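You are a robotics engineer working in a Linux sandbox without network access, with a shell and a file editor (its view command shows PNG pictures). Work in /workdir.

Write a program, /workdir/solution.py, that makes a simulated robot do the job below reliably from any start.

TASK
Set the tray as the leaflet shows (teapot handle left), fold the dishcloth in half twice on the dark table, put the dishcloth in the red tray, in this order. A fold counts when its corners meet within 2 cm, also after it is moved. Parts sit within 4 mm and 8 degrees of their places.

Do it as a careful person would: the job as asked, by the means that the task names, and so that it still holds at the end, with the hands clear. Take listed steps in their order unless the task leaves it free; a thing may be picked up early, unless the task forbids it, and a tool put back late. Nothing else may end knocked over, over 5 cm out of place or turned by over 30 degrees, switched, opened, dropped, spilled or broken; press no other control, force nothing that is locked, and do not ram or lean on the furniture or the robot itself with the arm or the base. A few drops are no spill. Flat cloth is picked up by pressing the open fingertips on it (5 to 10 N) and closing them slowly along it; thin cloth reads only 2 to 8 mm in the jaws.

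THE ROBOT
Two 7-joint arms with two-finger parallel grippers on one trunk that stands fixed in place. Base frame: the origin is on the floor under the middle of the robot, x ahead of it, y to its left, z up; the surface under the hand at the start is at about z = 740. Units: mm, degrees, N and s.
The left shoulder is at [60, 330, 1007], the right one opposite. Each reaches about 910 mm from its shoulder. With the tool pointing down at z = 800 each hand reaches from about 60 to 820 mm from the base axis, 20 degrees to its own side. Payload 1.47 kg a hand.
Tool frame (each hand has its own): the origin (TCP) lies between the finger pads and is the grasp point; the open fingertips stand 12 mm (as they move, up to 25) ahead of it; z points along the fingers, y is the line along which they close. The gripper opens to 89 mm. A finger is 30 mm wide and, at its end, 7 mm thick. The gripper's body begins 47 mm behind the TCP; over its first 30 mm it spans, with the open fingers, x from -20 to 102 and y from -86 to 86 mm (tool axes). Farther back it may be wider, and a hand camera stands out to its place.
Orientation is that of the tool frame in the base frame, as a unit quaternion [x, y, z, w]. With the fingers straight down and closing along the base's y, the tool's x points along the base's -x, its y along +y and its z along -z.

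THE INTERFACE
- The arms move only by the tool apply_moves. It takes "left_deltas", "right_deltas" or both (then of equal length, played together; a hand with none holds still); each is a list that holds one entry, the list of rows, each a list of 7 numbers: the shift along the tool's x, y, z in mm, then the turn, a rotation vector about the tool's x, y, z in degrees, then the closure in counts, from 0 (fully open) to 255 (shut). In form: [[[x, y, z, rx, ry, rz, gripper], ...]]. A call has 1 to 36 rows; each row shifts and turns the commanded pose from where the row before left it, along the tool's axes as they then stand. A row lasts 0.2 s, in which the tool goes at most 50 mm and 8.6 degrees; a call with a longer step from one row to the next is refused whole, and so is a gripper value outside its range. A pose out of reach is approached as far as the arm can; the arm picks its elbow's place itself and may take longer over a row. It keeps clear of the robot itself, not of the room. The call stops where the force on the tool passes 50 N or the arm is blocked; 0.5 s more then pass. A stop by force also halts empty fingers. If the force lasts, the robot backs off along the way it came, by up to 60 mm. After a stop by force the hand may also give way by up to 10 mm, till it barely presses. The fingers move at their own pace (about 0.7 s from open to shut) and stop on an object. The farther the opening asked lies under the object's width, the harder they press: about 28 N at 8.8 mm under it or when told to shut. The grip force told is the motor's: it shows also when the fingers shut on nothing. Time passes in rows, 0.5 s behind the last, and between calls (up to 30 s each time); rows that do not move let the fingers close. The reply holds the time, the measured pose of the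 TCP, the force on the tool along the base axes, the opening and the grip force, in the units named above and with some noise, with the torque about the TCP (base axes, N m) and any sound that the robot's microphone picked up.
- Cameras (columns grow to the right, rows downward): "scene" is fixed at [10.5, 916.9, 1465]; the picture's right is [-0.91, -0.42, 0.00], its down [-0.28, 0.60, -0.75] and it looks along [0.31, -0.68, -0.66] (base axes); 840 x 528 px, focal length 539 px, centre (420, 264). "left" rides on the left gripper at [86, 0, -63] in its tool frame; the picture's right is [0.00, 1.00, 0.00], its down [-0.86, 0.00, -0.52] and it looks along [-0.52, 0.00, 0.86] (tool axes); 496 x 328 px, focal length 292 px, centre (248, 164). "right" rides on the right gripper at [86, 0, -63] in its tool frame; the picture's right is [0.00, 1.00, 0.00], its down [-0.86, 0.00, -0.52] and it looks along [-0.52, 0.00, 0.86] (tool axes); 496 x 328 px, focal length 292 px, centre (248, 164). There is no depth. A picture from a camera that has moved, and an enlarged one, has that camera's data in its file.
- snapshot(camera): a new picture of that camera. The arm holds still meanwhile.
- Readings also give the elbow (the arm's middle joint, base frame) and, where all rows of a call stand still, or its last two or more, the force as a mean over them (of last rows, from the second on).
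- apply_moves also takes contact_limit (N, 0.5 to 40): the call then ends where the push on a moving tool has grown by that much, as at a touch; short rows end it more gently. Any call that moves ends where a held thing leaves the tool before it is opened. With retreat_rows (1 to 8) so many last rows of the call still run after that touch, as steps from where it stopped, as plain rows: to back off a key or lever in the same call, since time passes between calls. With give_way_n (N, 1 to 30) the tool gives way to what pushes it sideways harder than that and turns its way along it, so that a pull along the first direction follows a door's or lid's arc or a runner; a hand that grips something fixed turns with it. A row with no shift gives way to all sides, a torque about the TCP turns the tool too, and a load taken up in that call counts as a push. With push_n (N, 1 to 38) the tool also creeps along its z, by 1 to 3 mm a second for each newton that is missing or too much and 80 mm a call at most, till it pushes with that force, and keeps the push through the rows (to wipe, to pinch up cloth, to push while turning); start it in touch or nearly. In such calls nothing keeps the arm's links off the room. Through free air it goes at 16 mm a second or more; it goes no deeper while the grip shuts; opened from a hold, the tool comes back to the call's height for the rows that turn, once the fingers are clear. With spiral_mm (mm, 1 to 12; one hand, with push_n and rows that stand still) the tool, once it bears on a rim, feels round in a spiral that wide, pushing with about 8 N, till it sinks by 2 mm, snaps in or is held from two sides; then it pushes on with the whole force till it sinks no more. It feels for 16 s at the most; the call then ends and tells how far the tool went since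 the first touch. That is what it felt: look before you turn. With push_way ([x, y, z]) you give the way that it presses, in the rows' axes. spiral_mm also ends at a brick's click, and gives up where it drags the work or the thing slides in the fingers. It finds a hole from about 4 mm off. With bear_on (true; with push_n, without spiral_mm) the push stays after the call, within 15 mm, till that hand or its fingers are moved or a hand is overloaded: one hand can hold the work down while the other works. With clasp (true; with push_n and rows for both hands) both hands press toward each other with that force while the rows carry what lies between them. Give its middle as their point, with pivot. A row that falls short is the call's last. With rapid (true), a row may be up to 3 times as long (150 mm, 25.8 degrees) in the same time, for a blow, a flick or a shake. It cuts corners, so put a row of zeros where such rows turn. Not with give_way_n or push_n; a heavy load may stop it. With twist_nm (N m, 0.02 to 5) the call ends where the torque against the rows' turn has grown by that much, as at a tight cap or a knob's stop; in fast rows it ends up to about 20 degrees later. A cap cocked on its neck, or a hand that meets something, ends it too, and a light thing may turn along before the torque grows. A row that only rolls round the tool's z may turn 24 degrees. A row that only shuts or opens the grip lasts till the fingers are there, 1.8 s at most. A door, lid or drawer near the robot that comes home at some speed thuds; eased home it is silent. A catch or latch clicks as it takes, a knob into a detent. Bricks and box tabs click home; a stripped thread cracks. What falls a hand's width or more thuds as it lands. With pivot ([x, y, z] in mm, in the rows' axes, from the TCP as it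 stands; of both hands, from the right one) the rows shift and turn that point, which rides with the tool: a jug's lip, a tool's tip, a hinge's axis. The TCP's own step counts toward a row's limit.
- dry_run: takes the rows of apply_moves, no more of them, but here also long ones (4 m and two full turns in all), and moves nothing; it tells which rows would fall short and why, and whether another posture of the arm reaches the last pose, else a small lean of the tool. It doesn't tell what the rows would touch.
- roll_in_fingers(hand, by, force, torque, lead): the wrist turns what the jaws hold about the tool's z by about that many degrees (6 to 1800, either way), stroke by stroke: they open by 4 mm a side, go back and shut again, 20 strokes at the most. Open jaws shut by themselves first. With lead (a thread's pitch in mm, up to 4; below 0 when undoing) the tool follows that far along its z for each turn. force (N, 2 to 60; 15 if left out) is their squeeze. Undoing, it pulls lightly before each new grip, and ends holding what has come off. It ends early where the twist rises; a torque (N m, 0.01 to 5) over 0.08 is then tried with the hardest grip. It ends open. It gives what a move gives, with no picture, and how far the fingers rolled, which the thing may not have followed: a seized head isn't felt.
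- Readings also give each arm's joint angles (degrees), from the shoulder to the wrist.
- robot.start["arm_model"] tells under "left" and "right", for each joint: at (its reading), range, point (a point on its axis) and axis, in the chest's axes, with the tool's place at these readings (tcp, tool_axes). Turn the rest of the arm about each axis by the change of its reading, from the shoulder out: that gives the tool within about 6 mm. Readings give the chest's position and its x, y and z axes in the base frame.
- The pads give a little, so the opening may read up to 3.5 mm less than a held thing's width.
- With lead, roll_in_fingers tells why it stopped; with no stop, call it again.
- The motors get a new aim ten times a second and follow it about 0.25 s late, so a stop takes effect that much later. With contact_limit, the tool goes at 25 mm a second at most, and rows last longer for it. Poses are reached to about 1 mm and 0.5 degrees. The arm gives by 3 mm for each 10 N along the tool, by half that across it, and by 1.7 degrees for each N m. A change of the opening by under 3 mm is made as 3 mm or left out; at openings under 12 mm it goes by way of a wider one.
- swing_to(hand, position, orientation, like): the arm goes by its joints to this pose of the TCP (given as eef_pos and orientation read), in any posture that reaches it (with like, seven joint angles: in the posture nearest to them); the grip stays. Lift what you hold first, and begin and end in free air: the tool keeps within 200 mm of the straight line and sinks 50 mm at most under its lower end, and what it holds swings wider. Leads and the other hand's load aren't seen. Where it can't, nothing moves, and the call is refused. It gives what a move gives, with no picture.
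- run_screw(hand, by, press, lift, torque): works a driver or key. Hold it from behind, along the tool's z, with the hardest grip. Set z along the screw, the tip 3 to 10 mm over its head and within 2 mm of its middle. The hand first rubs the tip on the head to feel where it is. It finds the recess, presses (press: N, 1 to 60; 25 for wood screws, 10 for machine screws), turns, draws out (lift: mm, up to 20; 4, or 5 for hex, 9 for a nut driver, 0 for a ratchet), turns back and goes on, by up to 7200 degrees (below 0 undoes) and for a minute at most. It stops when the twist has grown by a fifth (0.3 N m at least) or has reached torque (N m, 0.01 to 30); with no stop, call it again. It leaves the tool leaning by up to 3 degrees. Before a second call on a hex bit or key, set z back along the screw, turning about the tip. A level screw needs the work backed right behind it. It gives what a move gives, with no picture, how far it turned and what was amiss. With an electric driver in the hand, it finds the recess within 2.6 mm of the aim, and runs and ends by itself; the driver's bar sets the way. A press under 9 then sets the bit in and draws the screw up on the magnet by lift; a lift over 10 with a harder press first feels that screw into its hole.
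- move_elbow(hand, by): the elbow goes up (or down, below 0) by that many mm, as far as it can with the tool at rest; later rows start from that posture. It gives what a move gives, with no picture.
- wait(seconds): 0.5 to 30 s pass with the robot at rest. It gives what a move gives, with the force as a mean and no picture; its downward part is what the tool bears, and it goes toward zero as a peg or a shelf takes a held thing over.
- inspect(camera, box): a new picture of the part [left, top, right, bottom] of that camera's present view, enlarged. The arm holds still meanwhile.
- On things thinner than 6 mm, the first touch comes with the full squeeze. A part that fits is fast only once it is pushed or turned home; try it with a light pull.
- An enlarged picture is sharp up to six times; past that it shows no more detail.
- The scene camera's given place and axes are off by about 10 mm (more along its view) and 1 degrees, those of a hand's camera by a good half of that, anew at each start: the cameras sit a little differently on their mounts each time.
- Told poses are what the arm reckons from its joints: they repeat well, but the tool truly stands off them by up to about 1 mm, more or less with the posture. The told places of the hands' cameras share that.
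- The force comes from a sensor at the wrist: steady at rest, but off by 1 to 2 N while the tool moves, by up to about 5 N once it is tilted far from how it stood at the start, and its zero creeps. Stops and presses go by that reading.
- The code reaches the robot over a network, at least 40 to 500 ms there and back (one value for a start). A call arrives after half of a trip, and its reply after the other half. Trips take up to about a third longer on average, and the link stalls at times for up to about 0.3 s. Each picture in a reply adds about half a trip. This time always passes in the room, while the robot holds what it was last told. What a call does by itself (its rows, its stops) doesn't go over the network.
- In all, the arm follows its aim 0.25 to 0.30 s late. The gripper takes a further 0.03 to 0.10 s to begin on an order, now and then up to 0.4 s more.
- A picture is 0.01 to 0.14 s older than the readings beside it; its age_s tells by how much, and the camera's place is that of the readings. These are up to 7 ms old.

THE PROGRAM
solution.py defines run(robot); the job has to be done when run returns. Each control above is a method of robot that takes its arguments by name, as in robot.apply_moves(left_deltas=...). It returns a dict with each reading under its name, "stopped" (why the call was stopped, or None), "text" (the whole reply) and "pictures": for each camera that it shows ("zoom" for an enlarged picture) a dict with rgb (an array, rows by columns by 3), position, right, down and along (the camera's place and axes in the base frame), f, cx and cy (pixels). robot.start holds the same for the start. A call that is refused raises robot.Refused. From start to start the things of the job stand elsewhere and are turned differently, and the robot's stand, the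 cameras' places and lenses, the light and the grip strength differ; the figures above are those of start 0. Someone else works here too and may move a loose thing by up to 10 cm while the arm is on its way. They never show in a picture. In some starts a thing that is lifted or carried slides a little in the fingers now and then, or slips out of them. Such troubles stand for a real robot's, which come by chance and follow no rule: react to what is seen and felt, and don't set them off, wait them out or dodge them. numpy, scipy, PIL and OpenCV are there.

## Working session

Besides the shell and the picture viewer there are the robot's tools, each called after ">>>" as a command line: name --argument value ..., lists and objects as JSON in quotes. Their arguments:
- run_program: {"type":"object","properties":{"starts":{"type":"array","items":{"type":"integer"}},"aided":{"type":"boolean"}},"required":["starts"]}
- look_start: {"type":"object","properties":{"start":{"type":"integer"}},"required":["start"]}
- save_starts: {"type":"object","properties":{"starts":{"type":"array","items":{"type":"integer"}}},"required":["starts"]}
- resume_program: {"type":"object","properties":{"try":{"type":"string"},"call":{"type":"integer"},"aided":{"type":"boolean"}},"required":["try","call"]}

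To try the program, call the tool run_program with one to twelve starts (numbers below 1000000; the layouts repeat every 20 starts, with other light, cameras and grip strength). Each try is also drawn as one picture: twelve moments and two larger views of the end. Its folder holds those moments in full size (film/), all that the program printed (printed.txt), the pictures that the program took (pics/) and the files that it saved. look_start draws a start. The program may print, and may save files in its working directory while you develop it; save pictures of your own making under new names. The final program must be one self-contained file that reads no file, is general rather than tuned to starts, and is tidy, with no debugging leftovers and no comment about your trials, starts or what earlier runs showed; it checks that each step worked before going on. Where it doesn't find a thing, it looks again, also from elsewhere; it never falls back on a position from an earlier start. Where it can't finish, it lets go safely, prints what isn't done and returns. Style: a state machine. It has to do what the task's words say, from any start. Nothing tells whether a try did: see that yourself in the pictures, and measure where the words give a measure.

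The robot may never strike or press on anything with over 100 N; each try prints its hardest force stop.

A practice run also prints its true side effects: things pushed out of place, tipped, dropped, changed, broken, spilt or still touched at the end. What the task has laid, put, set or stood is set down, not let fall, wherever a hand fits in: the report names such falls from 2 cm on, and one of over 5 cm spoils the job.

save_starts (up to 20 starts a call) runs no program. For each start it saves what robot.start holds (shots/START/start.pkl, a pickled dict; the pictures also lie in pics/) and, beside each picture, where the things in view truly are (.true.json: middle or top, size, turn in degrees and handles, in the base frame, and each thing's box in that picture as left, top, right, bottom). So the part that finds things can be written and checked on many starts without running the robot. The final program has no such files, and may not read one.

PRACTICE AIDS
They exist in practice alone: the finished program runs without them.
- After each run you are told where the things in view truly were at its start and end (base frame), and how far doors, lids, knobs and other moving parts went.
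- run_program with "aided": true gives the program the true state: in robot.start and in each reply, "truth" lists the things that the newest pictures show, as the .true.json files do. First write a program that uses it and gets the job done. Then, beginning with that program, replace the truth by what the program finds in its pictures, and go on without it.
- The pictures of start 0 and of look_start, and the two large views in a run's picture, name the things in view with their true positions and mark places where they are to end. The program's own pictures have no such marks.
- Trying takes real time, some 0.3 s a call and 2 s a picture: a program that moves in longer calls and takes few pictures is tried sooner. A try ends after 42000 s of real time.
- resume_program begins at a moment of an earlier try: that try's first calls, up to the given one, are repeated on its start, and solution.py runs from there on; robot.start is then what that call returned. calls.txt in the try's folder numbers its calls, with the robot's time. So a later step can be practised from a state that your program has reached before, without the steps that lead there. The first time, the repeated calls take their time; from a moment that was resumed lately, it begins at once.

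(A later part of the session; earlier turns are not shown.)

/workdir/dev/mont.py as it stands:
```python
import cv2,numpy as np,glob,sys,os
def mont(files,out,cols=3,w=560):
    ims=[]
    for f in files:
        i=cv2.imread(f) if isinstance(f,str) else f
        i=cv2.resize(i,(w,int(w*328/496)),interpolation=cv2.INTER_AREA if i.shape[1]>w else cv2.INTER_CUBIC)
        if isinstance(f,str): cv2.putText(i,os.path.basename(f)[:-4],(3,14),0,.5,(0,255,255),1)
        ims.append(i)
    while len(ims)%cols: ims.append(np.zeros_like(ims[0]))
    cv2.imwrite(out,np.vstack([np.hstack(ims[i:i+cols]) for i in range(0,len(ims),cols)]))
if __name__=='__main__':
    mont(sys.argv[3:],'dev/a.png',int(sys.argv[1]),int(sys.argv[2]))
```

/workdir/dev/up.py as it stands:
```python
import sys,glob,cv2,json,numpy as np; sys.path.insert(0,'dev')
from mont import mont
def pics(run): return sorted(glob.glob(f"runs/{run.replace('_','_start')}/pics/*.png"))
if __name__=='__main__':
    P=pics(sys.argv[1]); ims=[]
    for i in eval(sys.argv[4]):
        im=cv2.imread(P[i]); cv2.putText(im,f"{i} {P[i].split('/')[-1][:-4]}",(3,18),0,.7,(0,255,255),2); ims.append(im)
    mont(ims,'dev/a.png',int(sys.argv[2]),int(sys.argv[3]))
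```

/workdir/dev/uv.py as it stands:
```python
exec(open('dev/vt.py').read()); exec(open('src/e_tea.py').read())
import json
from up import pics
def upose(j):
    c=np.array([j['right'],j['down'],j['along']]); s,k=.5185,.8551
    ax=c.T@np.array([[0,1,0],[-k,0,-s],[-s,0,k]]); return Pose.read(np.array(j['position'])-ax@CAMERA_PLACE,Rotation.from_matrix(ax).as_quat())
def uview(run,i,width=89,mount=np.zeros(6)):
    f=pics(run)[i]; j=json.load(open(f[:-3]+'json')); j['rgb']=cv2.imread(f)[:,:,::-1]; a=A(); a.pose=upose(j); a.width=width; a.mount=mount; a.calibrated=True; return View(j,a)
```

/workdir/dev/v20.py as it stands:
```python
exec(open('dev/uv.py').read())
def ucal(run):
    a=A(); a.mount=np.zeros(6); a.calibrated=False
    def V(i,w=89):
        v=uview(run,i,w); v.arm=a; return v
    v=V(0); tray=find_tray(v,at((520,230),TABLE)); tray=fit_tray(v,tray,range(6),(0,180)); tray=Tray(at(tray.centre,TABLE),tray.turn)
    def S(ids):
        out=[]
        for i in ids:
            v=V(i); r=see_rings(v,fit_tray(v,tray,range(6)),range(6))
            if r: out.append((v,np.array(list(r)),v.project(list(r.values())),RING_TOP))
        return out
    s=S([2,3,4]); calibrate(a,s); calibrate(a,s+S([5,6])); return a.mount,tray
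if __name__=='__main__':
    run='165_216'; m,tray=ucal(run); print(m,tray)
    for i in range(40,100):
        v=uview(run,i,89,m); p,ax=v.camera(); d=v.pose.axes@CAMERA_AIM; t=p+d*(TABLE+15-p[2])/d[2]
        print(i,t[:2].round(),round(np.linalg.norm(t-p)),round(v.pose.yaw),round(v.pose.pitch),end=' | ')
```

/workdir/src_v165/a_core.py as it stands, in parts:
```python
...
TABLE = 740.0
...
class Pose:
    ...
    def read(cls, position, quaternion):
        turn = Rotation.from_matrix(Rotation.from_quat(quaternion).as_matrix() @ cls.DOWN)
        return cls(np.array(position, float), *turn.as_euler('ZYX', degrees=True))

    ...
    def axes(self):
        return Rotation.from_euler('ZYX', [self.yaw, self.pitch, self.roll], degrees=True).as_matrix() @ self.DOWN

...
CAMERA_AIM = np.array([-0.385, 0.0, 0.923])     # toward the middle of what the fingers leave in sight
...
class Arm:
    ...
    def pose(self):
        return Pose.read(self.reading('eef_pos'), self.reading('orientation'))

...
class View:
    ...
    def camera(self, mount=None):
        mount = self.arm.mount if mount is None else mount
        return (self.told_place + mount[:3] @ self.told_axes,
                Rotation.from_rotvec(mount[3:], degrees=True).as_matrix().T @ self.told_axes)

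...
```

>>> run_program --starts '[200,202,216,203,204,205,206,209,210,211,219,222]'

```text
start 200: the program ran to its end; ended at 609 s after 305 calls; force stops 0; side effects: none; picture: runs/166_start200/film.png
truly, at the start (base frame, mm): clay teapot middle [306.0, 307.0, 772.0], turned 4.0 degrees; tea strainer middle [249.0, 138.0, 758.0], turned 90.0 degrees; teapot lid middle [247.0, 55.0, 756.0], turned 78.0 degrees; green tea caddy middle [328.0, 168.0, 775.0], turned 87.0 degrees; caddy lid middle [338.0, 66.0, 750.0], turned 70.0 degrees; tasting cup middle [541.0, 437.0, 765.0], turned 134.0 degrees; tasting cup middle [255.0, 472.0, 765.0], turned -59.0 degrees; tasting cup middle [371.0, 447.0, 765.0], turned 74.0 degrees; tasting cup middle [432.0, 537.0, 765.0], turned -119.0 degrees; dishcloth middle [378.0, -133.0, 741.0], its own corners [[205.0, 13.0, 741.0], [200.0, -261.0, 741.0], [543.0, -273.0, 741.0], [548.0, 1.0, 742.0]], 100% lying open; dark table top [530.0, 0.0, 740.0], turned -90.0 degrees; towel basket top [400.0, -400.0, 745.0], turned -90.0 degrees; bamboo tea tray middle [485.0, 225.0, 748.0], turned -90.0 degrees; tea tray leaflet middle [755.0, 148.0, 873.0], turned -90.0 degrees; red tray middle [400.0, -400.0, 755.0], turned -90.0 degrees
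truly, at the end (base frame, mm): clay teapot middle [531.0, 271.0, 780.0], turned 179.0 degrees; teapot lid middle [519.0, 244.0, 823.0], turned 138.0 degrees; green tea caddy middle [525.0, 137.0, 783.0], turned 77.0 degrees; caddy lid middle [526.0, 136.0, 814.0], turned 80.0 degrees; tasting cup middle [432.0, 192.0, 773.0], turned 15.0 degrees; tasting cup middle [432.0, 257.0, 773.0], turned 31.0 degrees; tasting cup middle [432.0, 129.0, 773.0], turned 24.0 degrees; tasting cup middle [432.0, 321.0, 773.0], turned -59.0 degrees; dishcloth middle [397.0, -402.0, 749.0], its own corners [[312.0, -334.0, 748.0], [314.0, -338.0, 754.0], [314.0, -348.0, 753.0], [322.0, -339.0, 746.0]], 28% lying open; dark table top [530.0, 0.0, 740.0], turned -90.0 degrees; towel basket top [400.0, -400.0, 745.0], turned -90.0 degrees; red tray middle [400.0, -400.0, 755.0], turned -90.0 degrees; bamboo tea tray middle [485.0, 225.0, 748.0], turned -90.0 degrees
Done.

start 202: the program ran to its end; ended at 532 s after 291 calls; force stops 0; side effects: none; picture: runs/166_start202/film.png
truly, at the start (base frame, mm): clay teapot middle [375.0, 211.0, 772.0], turned -2.0 degrees; tea strainer middle [344.0, 62.0, 758.0], turned 84.0 degrees; teapot lid middle [353.0, -33.0, 756.0], turned 116.0 degrees; green tea caddy middle [441.0, 55.0, 775.0], turned 96.0 degrees; caddy lid middle [507.0, -53.0, 750.0], turned 87.0 degrees; tasting cup middle [590.0, 319.0, 765.0], turned 133.0 degrees; tasting cup middle [591.0, 432.0, 765.0], turned -9.0 degrees; tasting cup middle [502.0, 367.0, 765.0], turned 27.0 degrees; tasting cup middle [339.0, 375.0, 765.0], turned -117.0 degrees; dishcloth middle [491.0, -248.0, 741.0], its own corners [[317.0, -104.0, 741.0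], [314.0, -377.0, 741.0], [657.0, -386.0, 741.0], [660.0, -112.0, 742.0]], 100% lying open; dark table top [630.0, -100.0, 740.0], turned -90.0 degrees; towel basket top [500.0, -500.0, 745.0], turned -90.0 degrees; bamboo tea tray middle [585.0, 125.0, 748.0], turned -90.0 degrees; tea tray leaflet middle [826.0, 163.0, 873.0], turned -94.0 degrees
truly, at the end (base frame, mm): clay teapot middle [633.0, 172.0, 780.0], turned 179.0 degrees; teapot lid middle [620.0, 146.0, 823.0], turned -174.0 degrees; tasting cup middle [533.0, 30.0, 773.0], turned 102.0 degrees; tasting cup middle [533.0, 158.0, 773.0], turned -69.0 degrees; tasting cup middle [533.0, 93.0, 773.0], turned -74.0 degrees; tasting cup middle [533.0, 221.0, 773.0], turned -38.0 degrees; dishcloth middle [501.0, -505.0, 749.0], its own corners [[421.0, -427.0, 748.0], [427.0, -428.0, 754.0], [418.0, -459.0, 754.0], [432.0, -434.0, 746.0]], 29% lying open; towel basket top [500.0, -500.0, 745.0], turned -90.0 degrees; red tray middle [500.0, -500.0, 755.0], turned -90.0 degrees; orange offer flag middle [580.0, 700.0, 773.0], turned -90.0 degrees; bamboo tea tray middle [585.0, 125.0, 748.0], turned -90.0 degrees
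Not done: the second fold's corners do not meet.

start 216: the program ran to its end; ended at 593 s after 301 calls; force stops 0; side effects: none; picture: runs/166_start216/film.png
truly, at the start (base frame, mm): clay teapot middle [411.0, 280.0, 772.0], turned -1.0 degrees; tea strainer middle [344.0, 159.0, 758.0], turned 100.0 degrees; teapot lid middle [352.0, 78.0, 756.0], turned 87.0 degrees; green tea caddy middle [447.0, 143.0, 775.0], turned 93.0 degrees; caddy lid middle [433.0, 55.0, 750.0], turned 81.0 degrees; tasting cup middle [353.0, 433.0, 765.0], turned 66.0 degrees; tasting cup middle [582.0, 520.0, 765.0], turned -10.0 degrees; tasting cup middle [582.0, 414.0, 765.0], turned -98.0 degrees; tasting cup middle [445.0, 468.0, 765.0], turned -119.0 degrees; dishcloth middle [528.0, -133.0, 741.0], its own corners [[346.0, 1.0, 741.0], [359.0, -272.0, 741.0], [702.0, -261.0, 741.0], [689.0, 12.0, 742.0]], 100% lying open; dark table top [630.0, 0.0, 740.0], turned -90.0 degrees; bamboo tea tray middle [585.0, 225.0, 748.0], turned -90.0 degrees; red tray middle [500.0, -400.0, 755.0], turned -90.0 degrees; tea tray leaflet middle [856.0, 174.0, 873.0], turned -90.0 degrees
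truly, at the end (base frame, mm): clay teapot middle [632.0, 271.0, 780.0], turned 179.0 degrees; teapot lid middle [620.0, 244.0, 823.0], turned -173.0 degrees; green tea caddy middle [626.0, 137.0, 783.0], turned 84.0 degrees; caddy lid middle [626.0, 136.0, 814.0], turned 101.0 degrees; tasting cup middle [534.0, 129.0, 773.0], turned -125.0 degrees; tasting cup middle [533.0, 192.0, 773.0], turned 121.0 degrees; dishcloth middle [500.0, -403.0, 749.0], its own corners [[411.0, -336.0, 748.0], [418.0, -337.0, 753.0], [422.0, -349.0, 752.0], [421.0, -342.0, 746.0]], 28% lying open; dark table top [630.0, 0.0, 740.0], turned -90.0 degrees; towel basket top [500.0, -400.0, 745.0], turned -90.0 degrees; red tray middle [500.0, -400.0, 755.0], turned -90.0 degrees; bamboo tea tray middle [585.0, 225.0, 748.0], turned -90.0 degrees
Done.

start 203: the program ran to its end; ended at 597 s after 311 calls; force stops 0; side effects: none; picture: runs/166_start203/film.png
truly, at the start (base frame, mm): clay teapot middle [342.0, 243.0, 772.0], turned 0.0 degrees; tea strainer middle [280.0, 109.0, 758.0], turned 87.0 degrees; teapot lid middle [292.0, 17.0, 756.0], turned 76.0 degrees; green tea caddy middle [379.0, 102.0, 775.0], turned -90.0 degrees; caddy lid middle [397.0, 20.0, 750.0], turned 89.0 degrees; tasting cup middle [560.0, 429.0, 765.0], turned 93.0 degrees; tasting cup middle [354.0, 486.0, 765.0], turned -78.0 degrees; tasting cup middle [367.0, 405.0, 765.0], turned -51.0 degrees; tasting cup middle [637.0, 383.0, 765.0], turned -152.0 degrees; dishcloth middle [498.0, -189.0, 741.0], its own corners [[325.0, -43.0, 741.0], [320.0, -317.0, 741.0], [663.0, -329.0, 741.0], [668.0, -55.0, 742.0]], 100% lying open; dark table top [580.0, -50.0,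 740.0], turned -90.0 degrees; towel basket top [450.0, -450.0, 745.0], turned -90.0 degrees; bamboo tea tray middle [535.0, 175.0, 748.0], turned -90.0 degrees; red tray middle [450.0, -450.0, 755.0], turned -90.0 degrees
truly, at the end (base frame, mm): clay teapot middle [582.0, 221.0, 780.0], turned 178.0 degrees; teapot lid middle [570.0, 194.0, 823.0], turned 156.0 degrees; tasting cup middle [483.0, 207.0, 773.0], turned -147.0 degrees; tasting cup middle [483.0, 271.0, 773.0], turned -19.0 degrees; tasting cup middle [483.0, 142.0, 773.0], turned 148.0 degrees; tasting cup middle [482.0, 78.0, 773.0], turned 39.0 degrees; dishcloth middle [454.0, -450.0, 750.0], its own corners [[372.0, -378.0, 748.0], [377.0, -380.0, 752.0], [381.0, -390.0, 753.0], [381.0, -381.0, 746.0]], 27% lying open; towel basket top [450.0, -450.0, 745.0], turned -90.0 degrees; red tray middle [450.0, -450.0, 755.0], turned -90.0 degrees; bamboo tea tray middle [535.0, 175.0, 748.0], turned -90.0 degrees
Done.

start 204: the program ran to its end; ended at 756 s after 397 calls; force stops 0; side effects: none; picture: runs/166_start204/film.png
truly, at the start (base frame, mm): clay teapot middle [306.0, 281.0, 772.0], turned 1.0 degrees; tea strainer middle [260.0, 161.0, 758.0], turned 88.0 degrees; teapot lid middle [259.0, 69.0, 756.0], turned 83.0 degrees; green tea caddy middle [342.0, 138.0, 775.0], turned 87.0 degrees; caddy lid middle [339.0, 51.0, 750.0], turned 96.0 degrees; tasting cup middle [383.0, 508.0, 765.0], turned -138.0 degrees; tasting cup middle [430.0, 421.0, 765.0], turned 107.0 degrees; tasting cup middle [284.0, 416.0, 765.0], turned 106.0 degrees; tasting cup middle [511.0, 487.0, 765.0], turned 70.0 degrees; dishcloth middle [372.0, -137.0, 741.0],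 its own corners [[195.0, 4.0, 741.0], [198.0, -269.0, 741.0], [541.0, -270.0, 741.0], [537.0, 3.0, 742.0]], 100% lying open; dark table top [530.0, 0.0, 740.0], turned -90.0 degrees; towel basket top [400.0, -400.0, 745.0], turned -90.0 degrees; bamboo tea tray middle [485.0, 225.0, 748.0], turned -90.0 degrees; tea tray leaflet middle [685.0, 293.0, 873.0], turned -90.0 degrees
truly, at the end (base frame, mm): clay teapot middle [532.0, 272.0, 780.0], turned 179.0 degrees; tea strainer middle [519.0, 246.0, 796.0], turned 38.0 degrees; teapot lid middle [519.0, 245.0, 823.0], turned -168.0 degrees; green tea caddy middle [526.0, 137.0, 783.0], turned -22.0 degrees; caddy lid middle [526.0, 137.0, 814.0], turned 66.0 degrees; tasting cup middle [433.0, 322.0, 773.0], turned -78.0 degrees; tasting cup middle [433.0, 128.0, 773.0], turned 67.0 degrees; tasting cup middle [432.0, 194.0, 773.0], turned -17.0 degrees; tasting cup middle [433.0, 258.0, 773.0], turned -117.0 degrees; dishcloth middle [402.0, -399.0, 749.0], its own corners [[319.0, -327.0, 748.0], [324.0, -331.0, 752.0], [324.0, -340.0, 755.0], [328.0, -333.0, 746.0]], 27% lying open; dark table top [530.0, 0.0, 740.0], turned -90.0 degrees; towel basket top [400.0, -400.0, 745.0], turned -90.0 degrees; red tray middle [400.0, -400.0, 755.0], turned -90.0 degrees; bamboo tea tray middle [485.0, 225.0, 748.0], turned -90.0 degrees; tea tray leaflet middle [685.0, 293.0, 873.0], turned -90.0 degrees
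carry: a move did not get through (stopped in row 10 (left hand): the held thing left the tool; the commanded pose is now the measured one)
carry: a move did not get through (stopped in row 13 (left hand): the held thing left the tool; the commanded pose is now the measured one)
park: the cup had to be stood on a free spot
Done.

start 205: the program ran to its end; ended at 594 s after 317 calls; force stops 0; side effects: none; picture: runs/166_start205/film.png
truly, at the start (base frame, mm): clay teapot middle [386.0, 216.0, 772.0], turned -7.0 degrees; tea strainer middle [338.0, 55.0, 758.0], turned 78.0 degrees; teapot lid middle [352.0, -30.0, 756.0], turned 93.0 degrees; green tea caddy middle [577.0, -61.0, 775.0], turned 97.0 degrees; caddy lid middle [438.0, 27.0, 750.0], turned 71.0 degrees; tasting cup middle [504.0, 313.0, 765.0], turned 44.0 degrees; tasting cup middle [345.0, 348.0, 765.0], turned 137.0 degrees; tasting cup middle [607.0, 304.0, 765.0], turned -170.0 degrees; tasting cup middle [635.0, 379.0, 765.0], turned -80.0 degrees; dishcloth middle [478.0, -239.0, 741.0], its own corners [[303.0, -96.0, 741.0], [302.0, -369.0, 741.0], [645.0, -376.0, 741.0], [646.0, -103.0, 742.0]], 100% lying open; dark table top [630.0, -100.0, 740.0], turned -90.0 degrees; towel basket top [500.0, -500.0, 745.0], turned -90.0 degrees; bamboo tea tray middle [585.0, 125.0, 748.0], turned -90.0 degrees
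truly, at the end (base frame, mm): green tea caddy middle [626.0, 36.0, 783.0], turned 98.0 degrees; tasting cup middle [532.0, 92.0, 773.0], turned -56.0 degrees; tasting cup middle [532.0, 221.0, 773.0], turned -134.0 degrees; tasting cup middle [534.0, 29.0, 773.0], turned 110.0 degrees; tasting cup middle [533.0, 156.0, 773.0], turned -127.0 degrees; dishcloth middle [501.0, -502.0, 749.0], its own corners [[426.0, -430.0, 748.0], [422.0, -433.0, 752.0], [421.0, -443.0, 753.0], [429.0, -437.0, 746.0]], 28% lying open; towel basket top [500.0, -500.0, 745.0], turned -90.0 degrees; red tray middle [500.0, -500.0, 755.0], turned -90.0 degrees; red end cap middle [500.0, 685.0, 753.0], turned 90.0 degrees; orange offer flag middle [580.0, 700.0, 773.0], turned -90.0 degrees; bamboo tea tray middle [585.0, 125.0, 748.0], turned -90.0 degrees
Done.

start 206: the program ran to its end; ended at 631 s after 318 calls; force stops 0; side effects: none; picture: runs/166_start206/film.png
truly, at the start (base frame, mm): clay teapot middle [292.0, 293.0, 772.0], turned 0.0 degrees; tea strainer middle [292.0, 444.0, 758.0], turned -4.0 degrees; teapot lid middle [262.0, 75.0, 756.0], turned -103.0 degrees; green tea caddy middle [349.0, 153.0, 775.0], turned 77.0 degrees; caddy lid middle [274.0, 165.0, 750.0], turned 89.0 degrees; tasting cup middle [631.0, 499.0, 765.0], turned -167.0 degrees; tasting cup middle [471.0, 522.0, 765.0], turned 70.0 degrees; tasting cup middle [381.0, 528.0, 765.0], turned -154.0 degrees; tasting cup middle [420.0, 424.0, 765.0], turned 22.0 degrees; dishcloth middle [378.0, -126.0, 741.0], its own corners [[189.0, -3.0, 741.0], [217.0, -274.0, 741.0], [559.0, -244.0, 741.0], [530.0, 28.0, 742.0]], 100% lying open; dark table top [530.0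, 0.0, 740.0], turned -90.0 degrees; towel basket top [400.0, -400.0, 745.0], turned -90.0 degrees; bamboo tea tray middle [485.0, 225.0, 748.0], turned -90.0 degrees; tea tray leaflet middle [701.0, 210.0, 873.0], turned -87.0 degrees
truly, at the end (base frame, mm): clay teapot middle [532.0, 271.0, 780.0], turned 178.0 degrees; tea strainer middle [519.0, 244.0, 796.0], turned -44.0 degrees; teapot lid middle [518.0, 244.0, 823.0], turned -14.0 degrees; green tea caddy middle [526.0, 136.0, 783.0], turned 58.0 degrees; caddy lid middle [526.0, 136.0, 814.0], turned 11.0 degrees; tasting cup middle [432.0, 321.0, 773.0], turned -167.0 degrees; tasting cup middle [433.0, 193.0, 773.0], turned -49.0 degrees; tasting cup middle [432.0, 257.0, 773.0], turned -51.0 degrees; tasting cup middle [433.0, 129.0, 773.0], turned -19.0 degrees; dishcloth middle [398.0, -403.0, 750.0], its own corners [[312.0, -334.0, 748.0], [325.0, -336.0, 749.0], [322.0, -347.0, 753.0], [321.0, -339.0, 746.0]], 28% lying open; dark table top [530.0, 0.0, 740.0], turned -90.0 degrees; towel basket top [400.0, -400.0, 745.0], turned -90.0 degrees; red tray middle [400.0, -400.0, 755.0], turned -90.0 degrees; bamboo tea tray middle [485.0, 225.0, 748.0], turned -90.0 degrees; tea tray leaflet middle [701.0, 210.0, 873.0], turned -87.0 degrees
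take_stack: the fingers did not get all plies of the folded dishcloth
Done.

start 209: the program ran to its end; ended at 534 s after 294 calls; force stops 0; side effects: none; picture: runs/166_start209/film.png
truly, at the start (base frame, mm): clay teapot middle [340.0, 283.0, 772.0], turned -3.0 degrees; tea strainer middle [321.0, 150.0, 758.0], turned 110.0 degrees; teapot lid middle [314.0, 62.0, 756.0], turned 93.0 degrees; green tea caddy middle [405.0, 152.0, 775.0], turned 87.0 degrees; caddy lid middle [400.0, 66.0, 750.0], turned 94.0 degrees; tasting cup middle [390.0, 400.0, 765.0], turned 94.0 degrees; tasting cup middle [598.0, 442.0, 765.0], turned -101.0 degrees; tasting cup middle [514.0, 423.0, 765.0], turned -13.0 degrees; tasting cup middle [469.0, 545.0, 765.0], turned -31.0 degrees; dishcloth middle [436.0, -135.0, 741.0], its own corners [[254.0, 0.0, 741.0], [266.0, -273.0, 741.0], [609.0, -264.0, 741.0], [597.0, 9.0, 742.0]], 100% lying open; dark table top [580.0, 0.0, 740.0], turned -90.0 degrees; towel basket top [450.0, -400.0, 745.0], turned -90.0 degrees; bamboo tea tray middle [535.0, 225.0, 748.0], turned -90.0 degrees; tea tray leaflet middle [794.0, 179.0, 873.0], turned -96.0 degrees
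truly, at the end (base frame, mm): clay teapot middle [582.0, 271.0, 780.0], turned 179.0 degrees; teapot lid middle [570.0, 244.0, 823.0], turned -179.0 degrees; green tea caddy middle [576.0, 137.0, 783.0], turned 77.0 degrees; caddy lid middle [576.0, 137.0, 814.0], turned 83.0 degrees; tasting cup middle [483.0, 129.0, 773.0], turned 54.0 degrees; tasting cup middle [483.0, 256.0, 773.0], turned 19.0 degrees; tasting cup middle [484.0, 193.0, 773.0], turned -134.0 degrees; tasting cup middle [484.0, 321.0, 773.0], turned 30.0 degrees; dishcloth middle [453.0, -398.0, 749.0], its own corners [[371.0, -325.0, 748.0], [374.0, -329.0, 755.0], [376.0, -338.0, 756.0], [378.0, -332.0, 746.0]], 27% lying open; towel basket top [450.0, -400.0, 745.0], turned -90.0 degrees; red tray middle [450.0, -400.0, 755.0], turned -90.0 degrees; bamboo tea tray middle [535.0, 225.0, 748.0], turned -90.0 degrees
Done.

start 210: the program ran to its end; ended at 573 s after 316 calls; force stops 0; side effects: none; picture: runs/166_start210/film.png
truly, at the start (base frame, mm): clay teapot middle [274.0, 381.0, 772.0], turned -10.0 degrees; tea strainer middle [232.0, 251.0, 758.0], turned 99.0 degrees; teapot lid middle [245.0, 170.0, 756.0], turned 87.0 degrees; green tea caddy middle [549.0, 506.0, 775.0], turned -78.0 degrees; caddy lid middle [341.0, 224.0, 750.0], turned 94.0 degrees; tasting cup middle [315.0, 514.0, 765.0], turned -79.0 degrees; tasting cup middle [650.0, 605.0, 765.0], turned -61.0 degrees; tasting cup middle [460.0, 543.0, 765.0], turned 46.0 degrees; tasting cup middle [345.0, 623.0, 765.0], turned 60.0 degrees; dishcloth middle [428.0, -33.0, 741.0], its own corners [[243.0, 97.0, 741.0], [261.0, -175.0, 741.0], [604.0, -158.0, 741.0], [586.0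, 115.0, 742.0]], 100% lying open; dark table top [530.0, 100.0, 740.0], turned -90.0 degrees; towel basket top [400.0, -300.0, 745.0], turned -90.0 degrees; bamboo tea tray middle [485.0, 325.0, 748.0], turned -90.0 degrees; tea tray leaflet middle [721.0, 326.0, 873.0], turned -96.0 degrees
truly, at the end (base frame, mm): clay teapot middle [531.0, 373.0, 780.0], turned -179.0 degrees; teapot lid middle [520.0, 346.0, 823.0], turned 127.0 degrees; green tea caddy middle [526.0, 237.0, 783.0], turned -89.0 degrees; caddy lid middle [526.0, 237.0, 814.0], turned 104.0 degrees; tasting cup middle [433.0, 230.0, 773.0], turned -139.0 degrees; tasting cup middle [433.0, 420.0, 773.0], turned -92.0 degrees; tasting cup middle [433.0, 293.0, 773.0], turned -84.0 degrees; tasting cup middle [433.0, 356.0, 773.0], turned 140.0 degrees; dishcloth middle [400.0, -303.0, 749.0], its own corners [[315.0, -233.0, 748.0], [325.0, -236.0, 749.0], [318.0, -247.0, 755.0], [324.0, -238.0, 746.0]], 28% lying open; dark table top [530.0, 100.0, 740.0], turned -90.0 degrees; towel basket top [400.0, -300.0, 745.0], turned -90.0 degrees; bamboo tea tray middle [485.0, 325.0, 748.0], turned -90.0 degrees; red tray middle [400.0, -300.0, 755.0], turned -90.0 degrees; tea tray leaflet middle [721.0, 326.0, 873.0], turned -96.0 degrees
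Done.

start 211: the program ran to its end; ended at 701 s after 401 calls; force stops 0; side effects: none; picture: runs/166_start211/film.png
truly, at the start (base frame, mm): clay teapot middle [415.0, 356.0, 772.0], turned -3.0 degrees; tea strainer middle [331.0, 190.0, 758.0], turned 95.0 degrees; teapot lid middle [345.0, 109.0, 756.0], turned 84.0 degrees; green tea caddy middle [442.0, 223.0, 775.0], turned 100.0 degrees; caddy lid middle [576.0, 94.0, 750.0], turned 160.0 degrees; tasting cup middle [613.0, 477.0, 765.0], turned -10.0 degrees; tasting cup middle [518.0, 539.0, 765.0], turned 153.0 degrees; tasting cup middle [681.0, 586.0, 765.0], turned -40.0 degrees; tasting cup middle [411.0, 516.0, 765.0], turned 85.0 degrees; dishcloth middle [469.0, -89.0, 741.0], its own corners [[295.0, 56.0, 741.0], [292.0, -217.0, 741.0], [635.0, -228.0, 741.0], [638.0, 46.0, 742.0]], 100% lying open; dark table top [630.0, 50.0, 740.0], turned -90.0 degrees; towel basket top [500.0, -350.0, 745.0], turned -90.0 degrees; bamboo tea tray middle [585.0, 275.0, 748.0], turned -90.0 degrees; red tray middle [500.0, -350.0, 755.0], turned -90.0 degrees; tea tray leaflet middle [826.0, 205.0, 873.0], turned -78.0 degrees
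truly, at the end (base frame, mm): clay teapot middle [632.0, 321.0, 780.0], turned 179.0 degrees; tasting cup middle [533.0, 179.0, 773.0], turned -50.0 degrees; tasting cup middle [532.0, 243.0, 773.0], turned 29.0 degrees; tasting cup middle [533.0, 372.0, 773.0], turned 30.0 degrees; tasting cup middle [532.0, 308.0, 773.0], turned -176.0 degrees; dishcloth middle [503.0, -351.0, 749.0], its own corners [[419.0, -281.0, 748.0], [427.0, -282.0, 752.0], [427.0, -293.0, 751.0], [428.0, -287.0, 746.0]], 27% lying open; towel basket top [500.0, -350.0, 745.0], turned -90.0 degrees; red tray middle [500.0, -350.0, 755.0], turned -90.0 degrees; bamboo tea tray middle [585.0, 275.0, 748.0], turned -90.0 degrees
grip: the teapot is not where it was
carry: a move did not get through (stopped in row 10 (left hand): the held thing left the tool; the commanded pose is now the measured one)
park: the caddy had to be stood on a free spot
Done.

start 219: the program ran to its end; ended at 563 s after 262 calls; force stops 0; side effects: none; picture: runs/166_start219/film.png
truly, at the start (base frame, mm): clay teapot middle [387.0, 286.0, 772.0], turned 165.0 degrees; tea strainer middle [362.0, 157.0, 758.0], turned 91.0 degrees; teapot lid middle [331.0, 69.0, 756.0], turned 98.0 degrees; green tea caddy middle [448.0, 158.0, 775.0], turned 94.0 degrees; caddy lid middle [415.0, 41.0, 750.0], turned -2.0 degrees; tasting cup middle [335.0, 411.0, 765.0], turned 88.0 degrees; tasting cup middle [557.0, 454.0, 765.0], turned -63.0 degrees; tasting cup middle [703.0, 424.0, 765.0], turned -118.0 degrees; dishcloth middle [489.0, -126.0, 741.0], its own corners [[316.0, 20.0, 741.0], [311.0, -253.0, 741.0], [654.0, -265.0, 741.0], [659.0, 9.0, 742.0]], 100% lying open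; dark table top [630.0, 0.0, 740.0], turned -90.0 degrees; towel basket top [500.0, -400.0, 745.0], turned -90.0 degrees; bamboo tea tray middle [585.0, 225.0, 748.0], turned -90.0 degrees
truly, at the end (base frame, mm): clay teapot middle [459.0, 282.0, 769.0], turned -120.0 degrees; tea strainer middle [362.0, 157.0, 758.0], turned 91.0 degrees; teapot lid middle [331.0, 69.0, 756.0], turned 98.0 degrees; green tea caddy middle [448.0, 158.0, 775.0], turned 94.0 degrees; caddy lid middle [415.0, 41.0, 750.0], turned -2.0 degrees; tasting cup middle [335.0, 411.0, 765.0], turned 88.0 degrees; tasting cup middle [352.0, 527.0, 765.0], turned -109.0 degrees; tasting cup middle [557.0, 454.0, 765.0], turned -63.0 degrees; tasting cup middle [703.0, 424.0, 765.0], turned -118.0 degrees; dishcloth middle [489.0, -126.0, 741.0], its own corners [[316.0, 20.0, 741.0], [311.0, -253.0, 741.0], [654.0, -265.0, 741.0], [659.0, 9.0, 742.0]], 100% lying open; dark table top [630.0, 0.0, 740.0], turned -90.0 degrees; towel basket top [500.0, -400.0, 745.0], turned -90.0 degrees; red tray middle [500.0, -400.0, 755.0], turned -90.0 degrees; bamboo tea tray middle [585.0, 225.0, 748.0], turned -90.0 degrees
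carry: a move did not get through (stopped in row 13 (left hand): the held thing left the tool; the commanded pose is now the measured one)
roll_back: the teapot had to be rolled back onto its foot
approach: the teapot is not where it was
approach: the teapot is not where it was
approach: the teapot is not where it was
approach: the teapot is not where it was
approach: the teapot is not where it was
Not done: the teapot is not set; the strainer is not set; the teapot lid is not set; the caddy is not set; the caddy lid is not set; the cup is not set; the cup is not set; the cup is not set; the cup is not set; the first fold's corners do not meet; the second fold's corners do not meet; the dishcloth is not in the red tray.

start 222: the program ran to its end; ended at 538 s after 298 calls; force stops 0; side effects: none; picture: runs/166_start222/film.png
truly, at the start (base frame, mm): clay teapot middle [375.0, 211.0, 772.0], turned -2.0 degrees; tea strainer middle [344.0, 62.0, 758.0], turned 84.0 degrees; teapot lid middle [353.0, -33.0, 756.0], turned 116.0 degrees; green tea caddy middle [441.0, 55.0, 775.0], turned 96.0 degrees; caddy lid middle [507.0, -53.0, 750.0], turned 87.0 degrees; tasting cup middle [590.0, 319.0, 765.0], turned 133.0 degrees; tasting cup middle [591.0, 432.0, 765.0], turned -9.0 degrees; tasting cup middle [502.0, 367.0, 765.0], turned 27.0 degrees; tasting cup middle [339.0, 375.0, 765.0], turned -117.0 degrees; dishcloth middle [491.0, -248.0, 741.0], its own corners [[317.0, -104.0, 741.0], [314.0, -377.0, 741.0], [657.0, -386.0, 741.0], [660.0, -112.0, 742.0]], 100% lying open; dark table top [630.0, -100.0, 740.0], turned -90.0 degrees; towel basket top [500.0, -500.0, 745.0], turned -90.0 degrees; bamboo tea tray middle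 [585.0, 125.0, 748.0], turned -90.0 degrees; red tray middle [500.0, -500.0, 755.0], turned -90.0 degrees; tea tray leaflet middle [826.0, 163.0, 873.0], turned -94.0 degrees
truly, at the end (base frame, mm): clay teapot middle [633.0, 171.0, 780.0], turned 176.0 degrees; teapot lid middle [620.0, 145.0, 823.0], turned -174.0 degrees; green tea caddy middle [626.0, 36.0, 783.0], turned 99.0 degrees; caddy lid middle [626.0, 36.0, 814.0], turned 138.0 degrees; tasting cup middle [533.0, 29.0, 773.0], turned 102.0 degrees; tasting cup middle [533.0, 157.0, 773.0], turned -70.0 degrees; tasting cup middle [533.0, 94.0, 773.0], turned -83.0 degrees; tasting cup middle [533.0, 221.0, 773.0], turned -37.0 degrees; dishcloth middle [502.0, -501.0, 749.0], its own corners [[418.0, -433.0, 748.0], [424.0, -434.0, 753.0], [422.0, -446.0, 755.0], [426.0, -437.0, 746.0]], 28% lying open; dark table top [630.0, -100.0, 740.0], turned -90.0 degrees; towel basket top [500.0, -500.0, 745.0], turned -90.0 degrees; red tray middle [500.0, -500.0, 755.0], turned -90.0 degrees; red end cap middle [500.0, 685.0, 753.0], turned 90.0 degrees; orange offer flag middle [580.0, 700.0, 773.0], turned -90.0 degrees; red end cap middle [500.0, 740.0, 753.0], turned 90.0 degrees; bamboo tea tray middle [585.0, 125.0, 748.0], turned -90.0 degrees
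Done.
```

```bash
cd /workdir && cat > dev/ul.py <<'E'
__name__='x'; exec(open('dev/v20.py').read())
run=sys.argv[1]
for i in eval(sys.argv[2]):
    v=uview(run,i); p,ax=v.camera(); d=v.pose.axes@CAMERA_AIM; t=p+d*(TABLE+15-p[2])/d[2]
    print(i,pics(run)[i].split('/')[-1][:5],*t[:2].astype(int),round(np.linalg.norm(t-p)),round(v.pose.yaw),round(v.pose.pitch),end=' | ')
E
python3 dev/ul.py 166_219 "range(8,60)"
```

```text
8 019_l 438 133 385 -180 23 | 9 021_l 438 374 386 180 23 | 10 024_l 447 133 385 -180 23 | 11 026_l 446 374 385 -180 23 | 12 029_l 568 495 406 180 23 | 13 031_l 707 395 434 -180 23 | 14 034_l 475 185 366 -90 23 | 15 037_l 373 261 217 165 0 | 16 041_l 393 256 157 165 0 | 17 046_l 402 253 135 165 1 | 18 054_l 520 228 525 180 23 | 19 057_l 686 205 524 180 23 | 20 059_l 587 246 284 -90 23 | 21 062_l 588 225 235 -180 23 | 22 064_l 584 203 283 90 23 | 23 067_l 446 135 385 180 23 | 24 069_l 447 374 384 180 23 | 25 072_l 568 493 404 -180 23 | 26 074_l 706 396 434 -180 23 | 27 077_l 475 186 365 -90 23 | 28 080_l 485 442 365 90 23 | 29 082_l 663 482 386 90 23 | 30 085_l 386 286 313 -90 23 | 31 087_l 647 125 435 -180 23 | 32 090_l 529 606 405 180 23 | 33 092_l 477 362 265 135 23 | 34 095_l 478 365 265 -135 23 | 35 099_l 512 255 395 45 0 | 36 101_l 507 256 396 135 0 | 37 103_l 506 250 396 -135 0 | 38 106_l 513 249 395 -45 0 | 39 108_l 441 282 315 -127 0 | 40 111_l 465 282 316 -58 0 | 41 115_l 471 316 318 13 0 | 42 125_l 521 229 523 180 23 | 43 127_l 690 206 526 180 23 | 44 129_l 584 246 284 -90 23 | 45 132_l 588 224 235 -180 24 | 46 134_l 584 203 284 90 23 | 47 136_l 448 135 384 180 23 | 48 138_l 447 374 385 180 23 | 49 141_l 566 493 404 -180 23 | 50 143_l 707 394 434 -180 23 | 51 145_l 474 187 363 -90 23 | 52 148_l 486 443 365 90 23 | 53 150_l 664 482 384 90 23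 | 54 152_l 386 285 315 -90 23 | 55 157_l 462 265 217 -152 0 | 56 162_l 523 230 525 180 23 | 57 164_l 687 207 524 -180 23 | 58 167_l 585 245 285 -90 23 | 59 169_l 587 225 235 180 23 | 
```

```bash
cd /workdir && python3 dev/up.py 166_219 4 496 "[17,23,27,35,39,40,41,47,48,51,54,55]"; sed -n '46,54p;114,125p' runs/166_start219/calls.txt | cut -c1-200
```

```text
46 93.3 s snapshot
47 97.2 s apply_moves
48 97.4 s snapshot
49 101.3 s apply_moves
50 101.4 s snapshot
51 105.4 s apply_moves
52 105.5 s snapshot
53 109.0 s apply_moves
54 109.2 s snapshot
114 256.9 s snapshot
115 261.1 s apply_moves
116 261.2 s snapshot
117 267.9 s apply_moves
118 268.0 s snapshot
119 270.9 s apply_moves
120 271.0 s snapshot
121 277.5 s apply_moves
122 277.6 s snapshot
123 279.1 s apply_moves
124 283.4 s swing_to
125 286.0 s apply_moves
```

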